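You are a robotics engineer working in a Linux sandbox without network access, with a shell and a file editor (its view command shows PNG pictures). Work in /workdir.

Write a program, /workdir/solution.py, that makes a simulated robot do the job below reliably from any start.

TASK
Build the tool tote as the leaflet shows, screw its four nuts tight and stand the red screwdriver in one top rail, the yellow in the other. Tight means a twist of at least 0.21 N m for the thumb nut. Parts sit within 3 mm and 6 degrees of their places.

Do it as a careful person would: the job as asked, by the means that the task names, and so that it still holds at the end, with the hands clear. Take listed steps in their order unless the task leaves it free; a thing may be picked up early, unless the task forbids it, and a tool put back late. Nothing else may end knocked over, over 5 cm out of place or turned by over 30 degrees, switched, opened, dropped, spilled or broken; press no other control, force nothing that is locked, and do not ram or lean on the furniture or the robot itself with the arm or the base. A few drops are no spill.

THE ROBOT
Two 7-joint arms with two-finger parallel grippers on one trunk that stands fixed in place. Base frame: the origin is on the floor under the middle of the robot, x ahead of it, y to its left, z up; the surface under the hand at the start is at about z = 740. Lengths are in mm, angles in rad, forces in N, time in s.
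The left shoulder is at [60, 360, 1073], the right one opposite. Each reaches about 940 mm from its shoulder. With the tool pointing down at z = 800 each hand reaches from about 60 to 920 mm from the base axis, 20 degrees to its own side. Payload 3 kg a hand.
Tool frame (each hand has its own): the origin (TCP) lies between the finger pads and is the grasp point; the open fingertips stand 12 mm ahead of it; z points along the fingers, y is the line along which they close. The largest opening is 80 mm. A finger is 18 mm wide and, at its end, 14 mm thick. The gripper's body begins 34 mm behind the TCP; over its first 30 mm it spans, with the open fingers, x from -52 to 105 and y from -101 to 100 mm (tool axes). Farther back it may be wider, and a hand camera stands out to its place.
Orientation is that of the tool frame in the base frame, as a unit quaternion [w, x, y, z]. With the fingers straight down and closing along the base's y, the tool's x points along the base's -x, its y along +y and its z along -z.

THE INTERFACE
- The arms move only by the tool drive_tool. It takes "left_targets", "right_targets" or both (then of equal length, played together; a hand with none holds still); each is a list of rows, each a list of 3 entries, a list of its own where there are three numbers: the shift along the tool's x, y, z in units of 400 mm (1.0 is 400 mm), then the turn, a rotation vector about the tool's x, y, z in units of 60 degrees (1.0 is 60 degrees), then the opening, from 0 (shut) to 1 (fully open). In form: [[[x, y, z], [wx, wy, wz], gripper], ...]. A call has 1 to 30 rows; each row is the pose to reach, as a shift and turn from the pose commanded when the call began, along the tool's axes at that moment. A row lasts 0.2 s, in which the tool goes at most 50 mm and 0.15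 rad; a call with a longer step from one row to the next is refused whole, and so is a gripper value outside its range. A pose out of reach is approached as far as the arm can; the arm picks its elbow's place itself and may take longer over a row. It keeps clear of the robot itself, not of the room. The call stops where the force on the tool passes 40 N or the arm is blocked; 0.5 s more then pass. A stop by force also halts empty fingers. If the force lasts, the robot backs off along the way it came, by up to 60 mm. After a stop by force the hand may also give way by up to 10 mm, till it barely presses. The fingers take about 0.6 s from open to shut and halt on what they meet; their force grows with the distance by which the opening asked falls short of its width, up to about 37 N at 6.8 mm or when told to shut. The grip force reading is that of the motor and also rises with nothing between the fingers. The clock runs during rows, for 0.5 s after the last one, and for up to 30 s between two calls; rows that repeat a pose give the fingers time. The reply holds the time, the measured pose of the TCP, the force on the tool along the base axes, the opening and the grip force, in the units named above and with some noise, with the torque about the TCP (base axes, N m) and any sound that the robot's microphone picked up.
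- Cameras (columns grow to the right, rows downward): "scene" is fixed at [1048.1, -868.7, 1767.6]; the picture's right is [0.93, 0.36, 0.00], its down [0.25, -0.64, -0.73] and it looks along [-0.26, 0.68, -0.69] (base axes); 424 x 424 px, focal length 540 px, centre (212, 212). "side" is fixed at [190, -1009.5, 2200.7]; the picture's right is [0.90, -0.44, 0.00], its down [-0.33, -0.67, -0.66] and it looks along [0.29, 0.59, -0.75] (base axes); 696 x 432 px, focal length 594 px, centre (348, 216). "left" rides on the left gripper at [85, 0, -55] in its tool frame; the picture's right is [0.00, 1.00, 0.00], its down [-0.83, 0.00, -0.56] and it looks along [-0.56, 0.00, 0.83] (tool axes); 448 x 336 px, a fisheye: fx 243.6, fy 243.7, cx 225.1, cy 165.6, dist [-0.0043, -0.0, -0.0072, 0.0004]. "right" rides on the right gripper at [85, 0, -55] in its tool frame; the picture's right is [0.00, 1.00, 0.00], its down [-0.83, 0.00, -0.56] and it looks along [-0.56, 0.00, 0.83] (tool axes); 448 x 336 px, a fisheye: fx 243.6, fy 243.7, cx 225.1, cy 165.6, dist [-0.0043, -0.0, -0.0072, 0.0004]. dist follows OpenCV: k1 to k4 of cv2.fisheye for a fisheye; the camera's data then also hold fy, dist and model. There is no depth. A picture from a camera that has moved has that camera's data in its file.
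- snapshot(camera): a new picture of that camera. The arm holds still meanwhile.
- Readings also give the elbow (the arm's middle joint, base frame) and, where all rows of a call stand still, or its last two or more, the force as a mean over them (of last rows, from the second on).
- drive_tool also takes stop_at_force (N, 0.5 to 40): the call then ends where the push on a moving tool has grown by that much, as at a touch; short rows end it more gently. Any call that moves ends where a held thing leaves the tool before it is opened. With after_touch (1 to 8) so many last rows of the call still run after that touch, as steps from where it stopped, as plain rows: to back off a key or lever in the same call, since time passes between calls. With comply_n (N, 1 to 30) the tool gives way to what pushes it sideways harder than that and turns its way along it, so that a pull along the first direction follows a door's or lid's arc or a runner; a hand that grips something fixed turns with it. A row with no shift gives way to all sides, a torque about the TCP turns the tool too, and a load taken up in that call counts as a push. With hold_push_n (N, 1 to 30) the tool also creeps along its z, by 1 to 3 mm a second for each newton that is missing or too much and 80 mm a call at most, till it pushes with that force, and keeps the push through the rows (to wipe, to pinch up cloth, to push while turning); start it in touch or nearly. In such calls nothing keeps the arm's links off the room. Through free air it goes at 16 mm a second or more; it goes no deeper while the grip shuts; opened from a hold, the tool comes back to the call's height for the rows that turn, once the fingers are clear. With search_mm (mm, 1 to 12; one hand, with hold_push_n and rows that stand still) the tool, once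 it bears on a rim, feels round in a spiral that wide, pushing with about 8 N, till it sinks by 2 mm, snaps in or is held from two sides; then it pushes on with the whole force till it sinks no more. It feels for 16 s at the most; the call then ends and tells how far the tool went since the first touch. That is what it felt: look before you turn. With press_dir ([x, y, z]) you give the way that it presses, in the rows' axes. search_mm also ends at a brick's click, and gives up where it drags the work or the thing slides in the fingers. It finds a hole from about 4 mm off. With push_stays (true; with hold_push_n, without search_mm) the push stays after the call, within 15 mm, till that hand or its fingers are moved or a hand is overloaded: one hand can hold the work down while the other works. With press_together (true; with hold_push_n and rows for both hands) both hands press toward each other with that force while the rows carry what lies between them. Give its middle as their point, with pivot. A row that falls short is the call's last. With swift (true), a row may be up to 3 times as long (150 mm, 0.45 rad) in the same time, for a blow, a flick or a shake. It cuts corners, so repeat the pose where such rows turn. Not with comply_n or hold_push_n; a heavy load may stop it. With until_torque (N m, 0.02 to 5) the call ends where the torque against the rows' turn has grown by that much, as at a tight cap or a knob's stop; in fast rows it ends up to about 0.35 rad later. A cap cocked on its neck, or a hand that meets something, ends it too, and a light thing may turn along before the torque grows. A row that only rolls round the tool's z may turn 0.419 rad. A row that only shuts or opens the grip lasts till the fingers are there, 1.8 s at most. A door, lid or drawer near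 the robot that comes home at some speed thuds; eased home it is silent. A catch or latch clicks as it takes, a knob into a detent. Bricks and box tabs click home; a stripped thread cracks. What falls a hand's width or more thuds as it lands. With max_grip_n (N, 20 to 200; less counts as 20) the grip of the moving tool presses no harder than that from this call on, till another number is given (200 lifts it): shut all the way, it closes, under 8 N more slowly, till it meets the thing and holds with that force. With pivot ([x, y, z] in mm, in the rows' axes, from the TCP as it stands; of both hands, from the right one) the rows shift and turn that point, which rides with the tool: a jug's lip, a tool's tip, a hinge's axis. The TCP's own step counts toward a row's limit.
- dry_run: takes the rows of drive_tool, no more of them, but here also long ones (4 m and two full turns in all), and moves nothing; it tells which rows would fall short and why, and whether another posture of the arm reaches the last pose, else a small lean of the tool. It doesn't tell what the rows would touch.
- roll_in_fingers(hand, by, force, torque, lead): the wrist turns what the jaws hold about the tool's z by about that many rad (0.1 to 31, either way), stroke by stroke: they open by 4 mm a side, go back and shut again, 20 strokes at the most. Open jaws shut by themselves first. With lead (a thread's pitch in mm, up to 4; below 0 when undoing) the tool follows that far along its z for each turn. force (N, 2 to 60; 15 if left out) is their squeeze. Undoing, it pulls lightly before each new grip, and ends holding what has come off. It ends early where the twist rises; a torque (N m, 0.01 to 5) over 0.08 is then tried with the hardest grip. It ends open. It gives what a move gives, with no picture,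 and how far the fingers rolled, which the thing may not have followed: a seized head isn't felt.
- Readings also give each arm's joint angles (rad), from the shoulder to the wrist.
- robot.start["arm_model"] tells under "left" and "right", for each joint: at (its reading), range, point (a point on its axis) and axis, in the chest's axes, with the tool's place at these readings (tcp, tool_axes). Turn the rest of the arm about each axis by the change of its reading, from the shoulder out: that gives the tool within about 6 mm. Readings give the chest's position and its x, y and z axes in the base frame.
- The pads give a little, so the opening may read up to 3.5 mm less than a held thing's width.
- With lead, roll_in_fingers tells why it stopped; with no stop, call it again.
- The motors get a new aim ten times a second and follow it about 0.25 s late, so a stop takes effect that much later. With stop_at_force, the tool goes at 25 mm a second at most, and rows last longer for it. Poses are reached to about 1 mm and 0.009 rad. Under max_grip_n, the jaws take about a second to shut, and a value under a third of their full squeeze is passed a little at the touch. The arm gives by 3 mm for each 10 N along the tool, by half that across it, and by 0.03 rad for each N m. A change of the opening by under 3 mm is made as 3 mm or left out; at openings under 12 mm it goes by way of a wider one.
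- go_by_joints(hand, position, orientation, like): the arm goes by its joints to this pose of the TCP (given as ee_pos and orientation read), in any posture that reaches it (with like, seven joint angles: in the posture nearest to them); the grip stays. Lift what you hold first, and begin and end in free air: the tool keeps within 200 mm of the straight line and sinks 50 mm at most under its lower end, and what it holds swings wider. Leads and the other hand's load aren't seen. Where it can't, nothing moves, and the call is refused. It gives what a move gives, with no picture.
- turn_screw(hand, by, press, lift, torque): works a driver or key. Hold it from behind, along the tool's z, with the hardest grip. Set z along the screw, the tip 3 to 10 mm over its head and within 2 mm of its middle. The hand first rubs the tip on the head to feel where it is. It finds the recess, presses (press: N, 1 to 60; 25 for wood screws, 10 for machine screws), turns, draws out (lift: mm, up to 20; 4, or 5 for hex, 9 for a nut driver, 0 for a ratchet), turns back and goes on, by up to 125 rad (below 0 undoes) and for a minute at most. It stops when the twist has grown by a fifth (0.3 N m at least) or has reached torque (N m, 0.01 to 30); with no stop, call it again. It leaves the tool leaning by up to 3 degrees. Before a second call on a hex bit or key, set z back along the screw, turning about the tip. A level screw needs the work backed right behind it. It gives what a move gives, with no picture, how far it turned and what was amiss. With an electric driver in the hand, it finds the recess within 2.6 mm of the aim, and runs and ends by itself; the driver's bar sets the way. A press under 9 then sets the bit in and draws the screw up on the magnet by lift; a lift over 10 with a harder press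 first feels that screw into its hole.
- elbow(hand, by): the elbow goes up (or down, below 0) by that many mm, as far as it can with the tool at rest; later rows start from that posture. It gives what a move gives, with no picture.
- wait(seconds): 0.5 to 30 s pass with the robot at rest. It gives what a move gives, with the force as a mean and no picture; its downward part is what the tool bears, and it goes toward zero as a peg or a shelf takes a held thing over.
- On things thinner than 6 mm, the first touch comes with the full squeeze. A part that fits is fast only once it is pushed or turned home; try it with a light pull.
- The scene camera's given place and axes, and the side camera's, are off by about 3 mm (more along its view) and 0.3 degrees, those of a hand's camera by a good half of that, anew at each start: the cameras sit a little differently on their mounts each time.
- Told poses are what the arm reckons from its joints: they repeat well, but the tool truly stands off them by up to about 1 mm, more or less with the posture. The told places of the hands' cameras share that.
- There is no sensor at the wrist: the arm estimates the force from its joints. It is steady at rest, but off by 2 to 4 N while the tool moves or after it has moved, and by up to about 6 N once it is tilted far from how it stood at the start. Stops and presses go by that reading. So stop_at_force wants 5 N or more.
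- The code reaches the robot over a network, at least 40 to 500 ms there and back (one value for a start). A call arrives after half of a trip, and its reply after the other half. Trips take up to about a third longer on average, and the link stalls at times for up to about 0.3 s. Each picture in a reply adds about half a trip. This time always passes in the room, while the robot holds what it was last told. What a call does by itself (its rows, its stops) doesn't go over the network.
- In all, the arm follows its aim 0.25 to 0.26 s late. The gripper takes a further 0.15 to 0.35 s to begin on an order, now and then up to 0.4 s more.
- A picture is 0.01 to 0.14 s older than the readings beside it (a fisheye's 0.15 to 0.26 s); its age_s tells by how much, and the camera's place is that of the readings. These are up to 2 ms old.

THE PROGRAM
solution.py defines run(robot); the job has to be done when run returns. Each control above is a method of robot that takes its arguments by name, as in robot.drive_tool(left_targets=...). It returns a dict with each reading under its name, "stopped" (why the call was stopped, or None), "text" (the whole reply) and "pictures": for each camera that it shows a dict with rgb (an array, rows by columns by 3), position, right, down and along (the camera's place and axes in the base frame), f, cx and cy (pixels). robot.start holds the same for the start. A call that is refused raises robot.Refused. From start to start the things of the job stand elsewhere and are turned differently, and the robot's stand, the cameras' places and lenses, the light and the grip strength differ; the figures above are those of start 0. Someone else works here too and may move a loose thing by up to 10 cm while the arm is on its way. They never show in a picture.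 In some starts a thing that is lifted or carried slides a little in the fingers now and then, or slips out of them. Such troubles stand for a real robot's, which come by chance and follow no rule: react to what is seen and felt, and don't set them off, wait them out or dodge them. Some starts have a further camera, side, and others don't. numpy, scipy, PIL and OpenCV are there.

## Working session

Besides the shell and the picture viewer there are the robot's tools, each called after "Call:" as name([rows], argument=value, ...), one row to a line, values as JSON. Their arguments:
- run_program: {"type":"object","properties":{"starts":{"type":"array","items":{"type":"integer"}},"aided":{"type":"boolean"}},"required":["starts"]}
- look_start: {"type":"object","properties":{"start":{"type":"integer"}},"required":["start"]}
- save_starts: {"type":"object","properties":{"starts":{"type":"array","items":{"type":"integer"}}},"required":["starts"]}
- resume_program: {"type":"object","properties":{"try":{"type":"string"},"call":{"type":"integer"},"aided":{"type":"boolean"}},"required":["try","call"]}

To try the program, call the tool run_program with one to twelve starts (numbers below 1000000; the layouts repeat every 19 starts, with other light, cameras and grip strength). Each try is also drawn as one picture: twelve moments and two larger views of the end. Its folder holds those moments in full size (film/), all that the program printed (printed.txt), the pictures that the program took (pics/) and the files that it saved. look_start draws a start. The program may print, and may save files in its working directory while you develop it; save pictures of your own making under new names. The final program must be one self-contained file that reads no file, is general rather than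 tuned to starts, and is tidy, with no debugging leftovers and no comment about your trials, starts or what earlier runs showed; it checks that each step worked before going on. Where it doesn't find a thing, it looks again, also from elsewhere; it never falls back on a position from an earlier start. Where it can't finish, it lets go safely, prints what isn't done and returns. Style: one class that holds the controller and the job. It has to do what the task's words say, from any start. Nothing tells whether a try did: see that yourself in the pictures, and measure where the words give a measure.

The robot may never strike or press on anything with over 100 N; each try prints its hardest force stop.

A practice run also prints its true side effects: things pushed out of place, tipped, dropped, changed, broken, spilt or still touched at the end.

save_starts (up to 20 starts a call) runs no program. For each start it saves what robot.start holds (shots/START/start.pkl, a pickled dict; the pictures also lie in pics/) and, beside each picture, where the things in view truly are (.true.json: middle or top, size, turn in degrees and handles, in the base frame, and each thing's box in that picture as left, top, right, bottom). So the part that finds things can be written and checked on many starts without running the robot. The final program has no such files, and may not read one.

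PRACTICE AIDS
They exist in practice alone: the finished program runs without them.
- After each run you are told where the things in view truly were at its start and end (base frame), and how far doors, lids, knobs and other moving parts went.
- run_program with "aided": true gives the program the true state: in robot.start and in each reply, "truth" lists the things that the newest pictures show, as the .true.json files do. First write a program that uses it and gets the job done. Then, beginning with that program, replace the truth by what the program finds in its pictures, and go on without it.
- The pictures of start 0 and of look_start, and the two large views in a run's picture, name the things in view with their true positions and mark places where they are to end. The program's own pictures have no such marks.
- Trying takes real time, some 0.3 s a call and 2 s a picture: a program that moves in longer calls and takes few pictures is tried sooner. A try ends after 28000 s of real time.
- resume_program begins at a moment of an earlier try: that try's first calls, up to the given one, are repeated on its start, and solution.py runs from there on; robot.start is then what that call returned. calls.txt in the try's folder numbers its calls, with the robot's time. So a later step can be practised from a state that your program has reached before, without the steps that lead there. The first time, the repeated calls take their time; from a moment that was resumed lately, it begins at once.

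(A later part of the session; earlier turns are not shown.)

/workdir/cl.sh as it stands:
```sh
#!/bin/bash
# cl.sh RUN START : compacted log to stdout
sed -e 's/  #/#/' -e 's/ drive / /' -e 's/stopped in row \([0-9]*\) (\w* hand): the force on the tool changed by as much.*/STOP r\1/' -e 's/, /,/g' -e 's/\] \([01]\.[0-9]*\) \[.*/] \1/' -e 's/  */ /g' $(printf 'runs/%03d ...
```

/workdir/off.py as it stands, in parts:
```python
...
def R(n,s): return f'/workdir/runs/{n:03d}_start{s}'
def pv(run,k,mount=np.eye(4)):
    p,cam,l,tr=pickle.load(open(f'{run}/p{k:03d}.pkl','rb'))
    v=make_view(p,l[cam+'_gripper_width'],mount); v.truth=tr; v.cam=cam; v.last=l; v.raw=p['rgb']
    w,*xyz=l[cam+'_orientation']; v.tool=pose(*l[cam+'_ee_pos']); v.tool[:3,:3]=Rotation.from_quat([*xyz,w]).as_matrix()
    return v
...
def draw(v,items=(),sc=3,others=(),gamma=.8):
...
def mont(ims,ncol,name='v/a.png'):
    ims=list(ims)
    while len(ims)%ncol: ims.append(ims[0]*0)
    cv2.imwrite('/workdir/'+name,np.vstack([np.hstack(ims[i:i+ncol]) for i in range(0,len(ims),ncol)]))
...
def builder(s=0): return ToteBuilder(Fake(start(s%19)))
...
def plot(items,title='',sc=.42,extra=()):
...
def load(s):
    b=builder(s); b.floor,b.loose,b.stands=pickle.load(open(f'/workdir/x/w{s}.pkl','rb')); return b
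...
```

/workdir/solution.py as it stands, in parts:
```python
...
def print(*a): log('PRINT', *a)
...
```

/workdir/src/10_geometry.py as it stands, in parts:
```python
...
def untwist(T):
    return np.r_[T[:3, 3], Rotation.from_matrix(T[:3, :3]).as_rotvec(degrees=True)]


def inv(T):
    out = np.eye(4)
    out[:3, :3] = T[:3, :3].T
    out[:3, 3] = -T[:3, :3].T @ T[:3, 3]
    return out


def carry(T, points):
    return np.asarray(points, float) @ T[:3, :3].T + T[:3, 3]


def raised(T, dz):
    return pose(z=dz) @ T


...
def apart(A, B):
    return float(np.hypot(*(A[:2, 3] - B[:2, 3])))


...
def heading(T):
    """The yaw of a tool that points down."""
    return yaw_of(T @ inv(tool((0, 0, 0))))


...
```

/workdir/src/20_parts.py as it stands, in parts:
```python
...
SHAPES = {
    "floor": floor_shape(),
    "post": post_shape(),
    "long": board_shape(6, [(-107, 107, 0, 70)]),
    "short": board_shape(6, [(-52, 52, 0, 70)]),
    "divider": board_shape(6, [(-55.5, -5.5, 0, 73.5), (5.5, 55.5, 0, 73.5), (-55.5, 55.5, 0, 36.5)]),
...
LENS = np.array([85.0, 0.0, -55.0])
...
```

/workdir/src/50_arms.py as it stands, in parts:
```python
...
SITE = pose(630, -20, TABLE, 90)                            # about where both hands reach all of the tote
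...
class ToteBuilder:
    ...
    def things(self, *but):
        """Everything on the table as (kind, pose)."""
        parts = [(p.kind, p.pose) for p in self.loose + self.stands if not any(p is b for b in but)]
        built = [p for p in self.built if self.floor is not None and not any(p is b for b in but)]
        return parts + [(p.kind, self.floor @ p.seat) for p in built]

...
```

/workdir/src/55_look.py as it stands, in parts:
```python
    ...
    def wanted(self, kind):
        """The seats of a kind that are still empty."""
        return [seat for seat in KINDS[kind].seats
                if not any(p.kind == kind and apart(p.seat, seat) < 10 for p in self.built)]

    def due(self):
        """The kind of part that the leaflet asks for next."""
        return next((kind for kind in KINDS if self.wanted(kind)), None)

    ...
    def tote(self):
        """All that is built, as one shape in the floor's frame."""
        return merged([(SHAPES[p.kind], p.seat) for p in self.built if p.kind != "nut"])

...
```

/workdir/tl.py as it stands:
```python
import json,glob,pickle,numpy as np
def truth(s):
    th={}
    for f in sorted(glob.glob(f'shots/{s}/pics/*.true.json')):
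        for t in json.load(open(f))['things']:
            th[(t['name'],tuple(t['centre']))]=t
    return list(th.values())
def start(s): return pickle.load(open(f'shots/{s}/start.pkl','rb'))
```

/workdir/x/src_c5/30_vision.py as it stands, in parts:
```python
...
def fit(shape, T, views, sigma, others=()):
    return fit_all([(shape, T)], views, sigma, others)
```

```bash
cd /workdir; for s in 44 51; do echo S$s; ./cl.sh 20 $s | awk '/^height handle/{f=1} /^swing/{f=0} f' | grep -E "^(tote|held|miss|height|seated|sight|#.*pic)" | sed -e 's/^#[0-9]* pic \([0-9]*\).*/p\1/' -e 's/right //' -e 's/rail //' | tr '\n' ' ' | sed 's/height/\nheight/g' | cut -c1-420 | tail -6; done
```

```text
S44
height 0 -0.4 p138 tote [ 0.18 0.7 -0.06 0.19 -0.07 0.1 ] 0.54 seated [ 0.45 -0.14 -0.1 -0.38 0.01 -0.01] 0.94 p139 sight [-0.28 -0.63 -0.15 -0.01 0. 0.21] 0.92 p140 sight [ 0.83 0.08 -0.05 0. -0.03 0.14] 0.88 p141 tote [-0.99 0.21 -0.78 0.01 -0.11 0.17] 0.77 held [ 0.61 0.16 -0.74 -0.14 -0.13 0.41] 0.93 miss 2.95 25.7 p142 tote [-0.36 -0.24 -0.17 0.02 -0.12 0.02] 0.72 held [ 0. -0.07 0.06 -0.08 0.04 0.03] 0.89 miss 
height 0 20.2 p143 tote [-0.04 -0.01 -0.06 0. 0.03 -0.07] 0.75 held [-0.01 0. 0. -0.05 -0.01 -0.01] 0.86 miss 0.55 -0.1 
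height 1 19.9 p144 tote [ 0.09 -0.03 -0.25 0.01 -0.06 0.02] 0.74 held [ 0. -0.02 0.01 -0.04 0. -0. ] 0.87 miss 1.57 0.2 p145 tote [ 0.15 0.23 0.2 -0. 0. -0.01] 0.79 held [-0. 0. -0.01 -0.04 -0.01 -0.01] 0.84 miss 0.5 -0.1 
height 2 19.9 p146 tote [-0.03 -0.25 0.2 -0. 0.01 0.02] 0.76 held [-0.03 0. -0.02 -0.03 0.06 -0.01] 0.77 miss 1.68 -0.2 p147 tote [ 0.03 0.07 -0. 0.02 -0.01 -0. ] 0.74 held [-0.01 -0.02 -0.01 -0.02 -0. 0.01] 0.77 miss 0.33 0.5 
height 3 19.3 p148 tote [-0.05 0.34 0.15 0. -0.01 0.03] 0.72 held [-0.02 -0. -0.03 -0.02 0.2 -0. ] 0.82 miss 0.53 0.8 
height 4 1.5 p149 tote [ 0.2 0.11 -0.05 0.03 0.04 -0.03] 0.39 seated [-0.26 1.01 -0.3 -0.57 -0.8 0.02] 0.83 
S51
height 0 -0.3 p123 tote [ 0.03 0.06 -0.45 -0.04 -0.05 0.02] 0.51 seated [ 0.14 0.2 -0.11 -0.6 -0.13 -0.08] 0.89 p124 sight [ 0.12 0.05 -0.17 0.01 -0.04 -0.08] 0.8 p125 sight [-0.14 0.08 -0.04 -0. 0.04 0.04] 0.85 p126 tote [-0.11 0.17 0.46 0.22 -0.06 -0.18] 0.73 held [-2.15 0.03 1.94 0. -2.74 -0.13] 0.84 miss 2.98 24.7 p127 tote [-0.01 0.19 0.07 -0.05 -0.26 0.06] 0.76 held [-0.11 -0.03 -0.02 0.09 0.2 -0.15] 0.78 miss 
height 0 14.7 p128 tote [ 0.04 -0.02 -0.1 0.07 0.01 -0.04] 0.72 held [ 0.31 -0.16 -0.21 0.03 -0.18 0.19] 0.72 miss 1.02 -0.1 
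height 1 15.2 p129 tote [-0.01 0.17 0.25 0.07 0.13 0.01] 0.78 held [ 0.09 0.01 -0.08 0.03 -0.29 0.11] 0.78 miss 1.12 0.3 
height 2 15.4 p130 tote [ 0.05 -0.13 0.07 -0.02 -0.16 -0.04] 0.77 held [ 0.23 0.14 -0.24 0.02 -0.01 0.1 ] 0.69 held [ 0.87 0.22 0.11 0.02 -3.48 -0.17] 0.84 miss 2.1 3.2 p131 tote [ 0.1 -0.17 -0.33 -0.07 -0.02 -0.02] 0.7 held [-0.01 -0.02 -0.19 0.07 0.21 -0.1 ] 0.8 miss 0.32 1.6 
height 3 14.4 p132 tote [-0.13 0.07 -0.13 -0.03 0. 0.06] 0.74 held [ 0.43 -0.19 -0.13 -0.05 -0.28 0.2 ] 0.54 held [ 1.3 -0.15 -0.23 -0.08 -3.07 0.12] 0.65 miss 0.61 4.1 p133 tote [ 0.18 -0.03 -0.03 0.03 0.03 -0.05] 0.74 held [ 0.05 0.29 -0.48 -0.01 0.74 -0.03] 0.73 miss 0.65 -0.8 
height 4 -2.8 p134 tote [-0.32 -0.1 0.37 -0.17 0.24 0.06] 0.52 seated [ 0.07 -0.12 -1.06 -0.11 0.09 -0.02] 0.87 
```

```bash
cd /workdir; cat >> off.py <<'E'
def ck(n,s,k):
    b=builder(s); b.__dict__.update(pickle.load(open(f'{R(n,s)}/ck{k:02d}.pkl','rb'))[1]); return b
def log(*a): pass
E
grep "^== ck" runs/020_start44/log.txt | sed -n 17,21p; python - <<'E'
from off import *
b=ck(20,44,18); print([p.kind for p in b.built])
ims=[]
for k in (141,142):
    v=pv(R(20,44),k,b.mount['right'])
    rail=SHAPES['rail']; seat=b.wanted('rail')[0]
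    T,q,_=fit(rail,raised(b.floor@seat,50 if k==141 else 24),[v],(3,3,3,1,1,1))
    F,q2,_=fit(b.tote(),b.floor,[v],(2,2,1,.2,.2,.7),[(rail,T)])
    print(untwist(inv(F@seat)@T),q,q2)
    ims.append(draw(v,[(rail,T),(b.tote(),F)],sc=2))
mont(ims,2)
E
```

```text
== ck16 call 316 t=525.7 built 6 cpu 32
== ck17 call 341 t=565.2 built 7 cpu 33
== ck18 call 353 t=589.3 built 7 cpu 34
== ck19 call 380 t=626.9 built 8 cpu 35
== ck20 call 405 t=668.0 built 9 cpu 36
['floor', 'post', 'post', 'post', 'post', 'short', 'short', 'long']
[-1.68 -2.59 49.18  0.51  0.1   0.52] 0.9096016883850098 0.2709301710128784
[-0.72  0.21 22.64  0.14  0.28  0.17] 0.8670663237571716 0.2123234122991562
```

View /workdir/v/a.png

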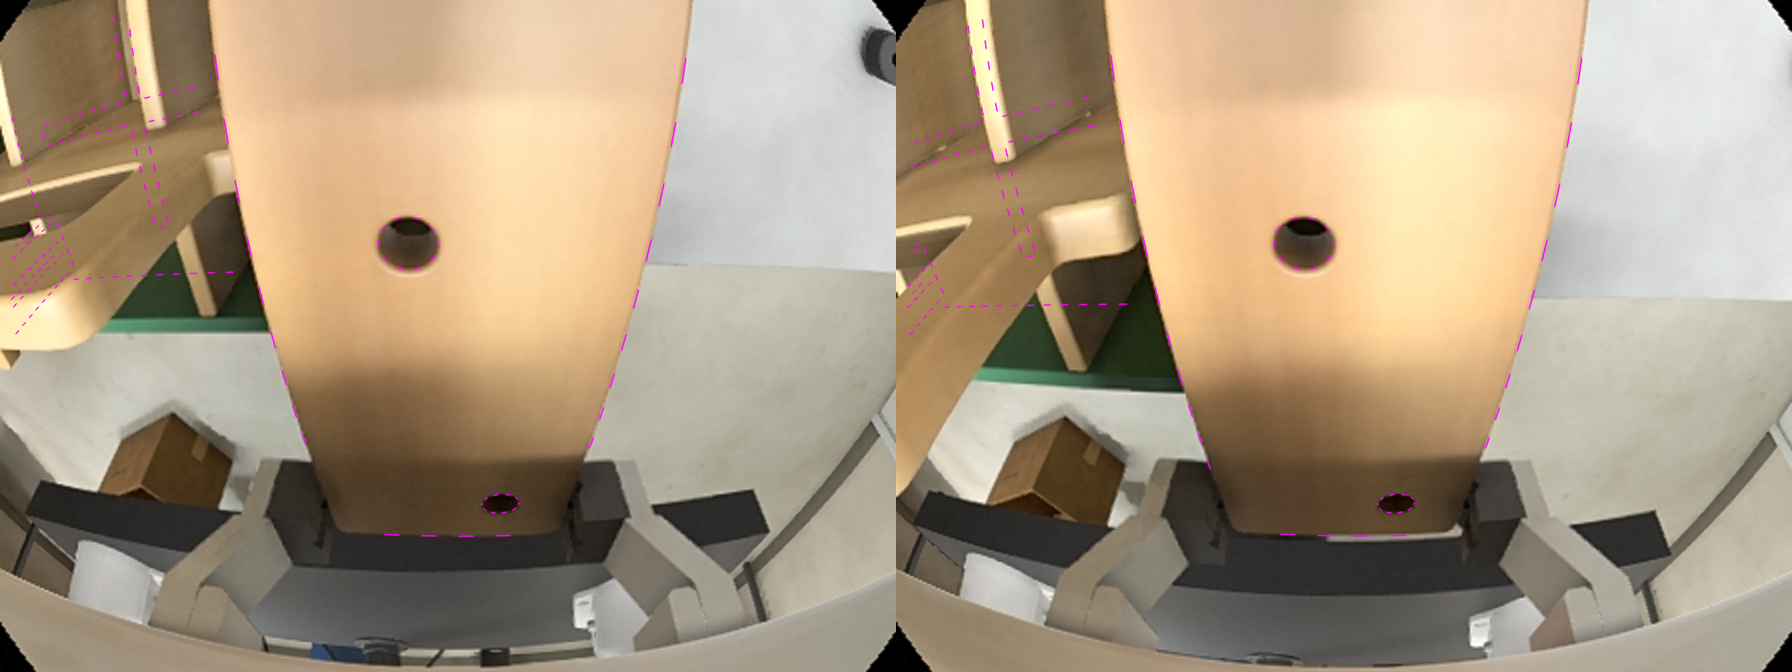

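```bash
cd /workdir; python - <<'E'
from off import *
for s in (40,44,46,48,49,51,53):
    for f in sorted(glob.glob(R(20,s)+'/ck*.pkl')):
        b=ck(20,s,int(f[-6:-4]))
        if b.due()=='rail':
            ms=[m for m in map(b.plan_seat,[p for p in b.loose if p.kind=='rail']) if m]
            if not ms: continue
            m=min(ms,key=lambda m: m.cost + apart(m.part.pose, SITE) / 200)
            g=m.grasp; T=m.place@g
            print(s,len(b.wanted('rail')),m.hand[0],'x %.0f cam %.0f'%(g[0,3],carry(g,LENS)[0]),'cost %.1f'%m.cost,T[:2,3].round(),'hd %.0f'%heading(T),end=' | ')
    print()
E
```

```text
40 2 r x -45 cam -130 cost 2.2 [ 696. -152.] hd -173 | 40 1 r x -60 cam 33 cost 8.6 [567.  44.] hd -173 | 
44 2 r x 45 cam 130 cost 1.6 [664.  69.] hd 178 | 44 1 r x 60 cam -29 cost 7.1 [ 550. -133.] hd 178 | 
46 2 r x -45 cam -130 cost 1.8 [695. -85.] hd -175 | 46 1 r x 45 cam 134 cost 3.2 [677. 125.] hd -175 | 
48 2 r x -45 cam -130 cost 1.6 [ 657. -129.] hd -177 | 48 1 r x 45 cam 130 cost 2.1 [648.  80.] hd -178 | 
49 2 r x -45 cam -130 cost 1.8 [ 657. -137.] hd 160 | 49 1 r x -45 cam -130 cost 3.1 [643.  89.] hd -20 | 
51 2 r x -45 cam -130 cost 1.8 [620.  94.] hd -14 | 51 1 r x 60 cam 128 cost 6.8 [ 554. -102.] hd -14 | 
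53 2 r x 45 cam 130 cost 2.2 [568. -94.] hd -3 | 53 1 r x 45 cam 130 cost 1.7 [671. 108.] hd 177 | 
```

```bash
cd /workdir; python - <<'E'
from off import *
ims=[]
for s,k in ((43,7),(43,11),(45,11),(45,3)):
    b=ck(20,s,k); ims.append(plot(b.things(),f'{s} ck{k}',extra=[('floor',T) for T in (b.drag.route[::3] if b.drag else [])]))
for n in (0,9,14,12): ims.append(cv2.imread(f'v/d{n}.png'))
mont(ims,2)
E
./cl.sh 20 45 | grep -B12 -m1 "^TROUBLE" | sed -e 's/ T=\[[^]]*\]//' | cut -c1-110| grep -E "^(==|TROUBLE|tote|seated)"
```

```text
tote left [ 0.49 0.24 0.89 0.19 -0.03 0.12] 0.81
tote right [ 0.32 -2.7 0.05 -0.23 -0.32 0.09] 0.8
seated long [-0. -0.23 -0.23 -0.52 -0.06 -0. ] 0.85
== ck11 call 264 t=432.5 built 7 cpu 30
TROUBLE a long board can't be brought to its place build>step
```

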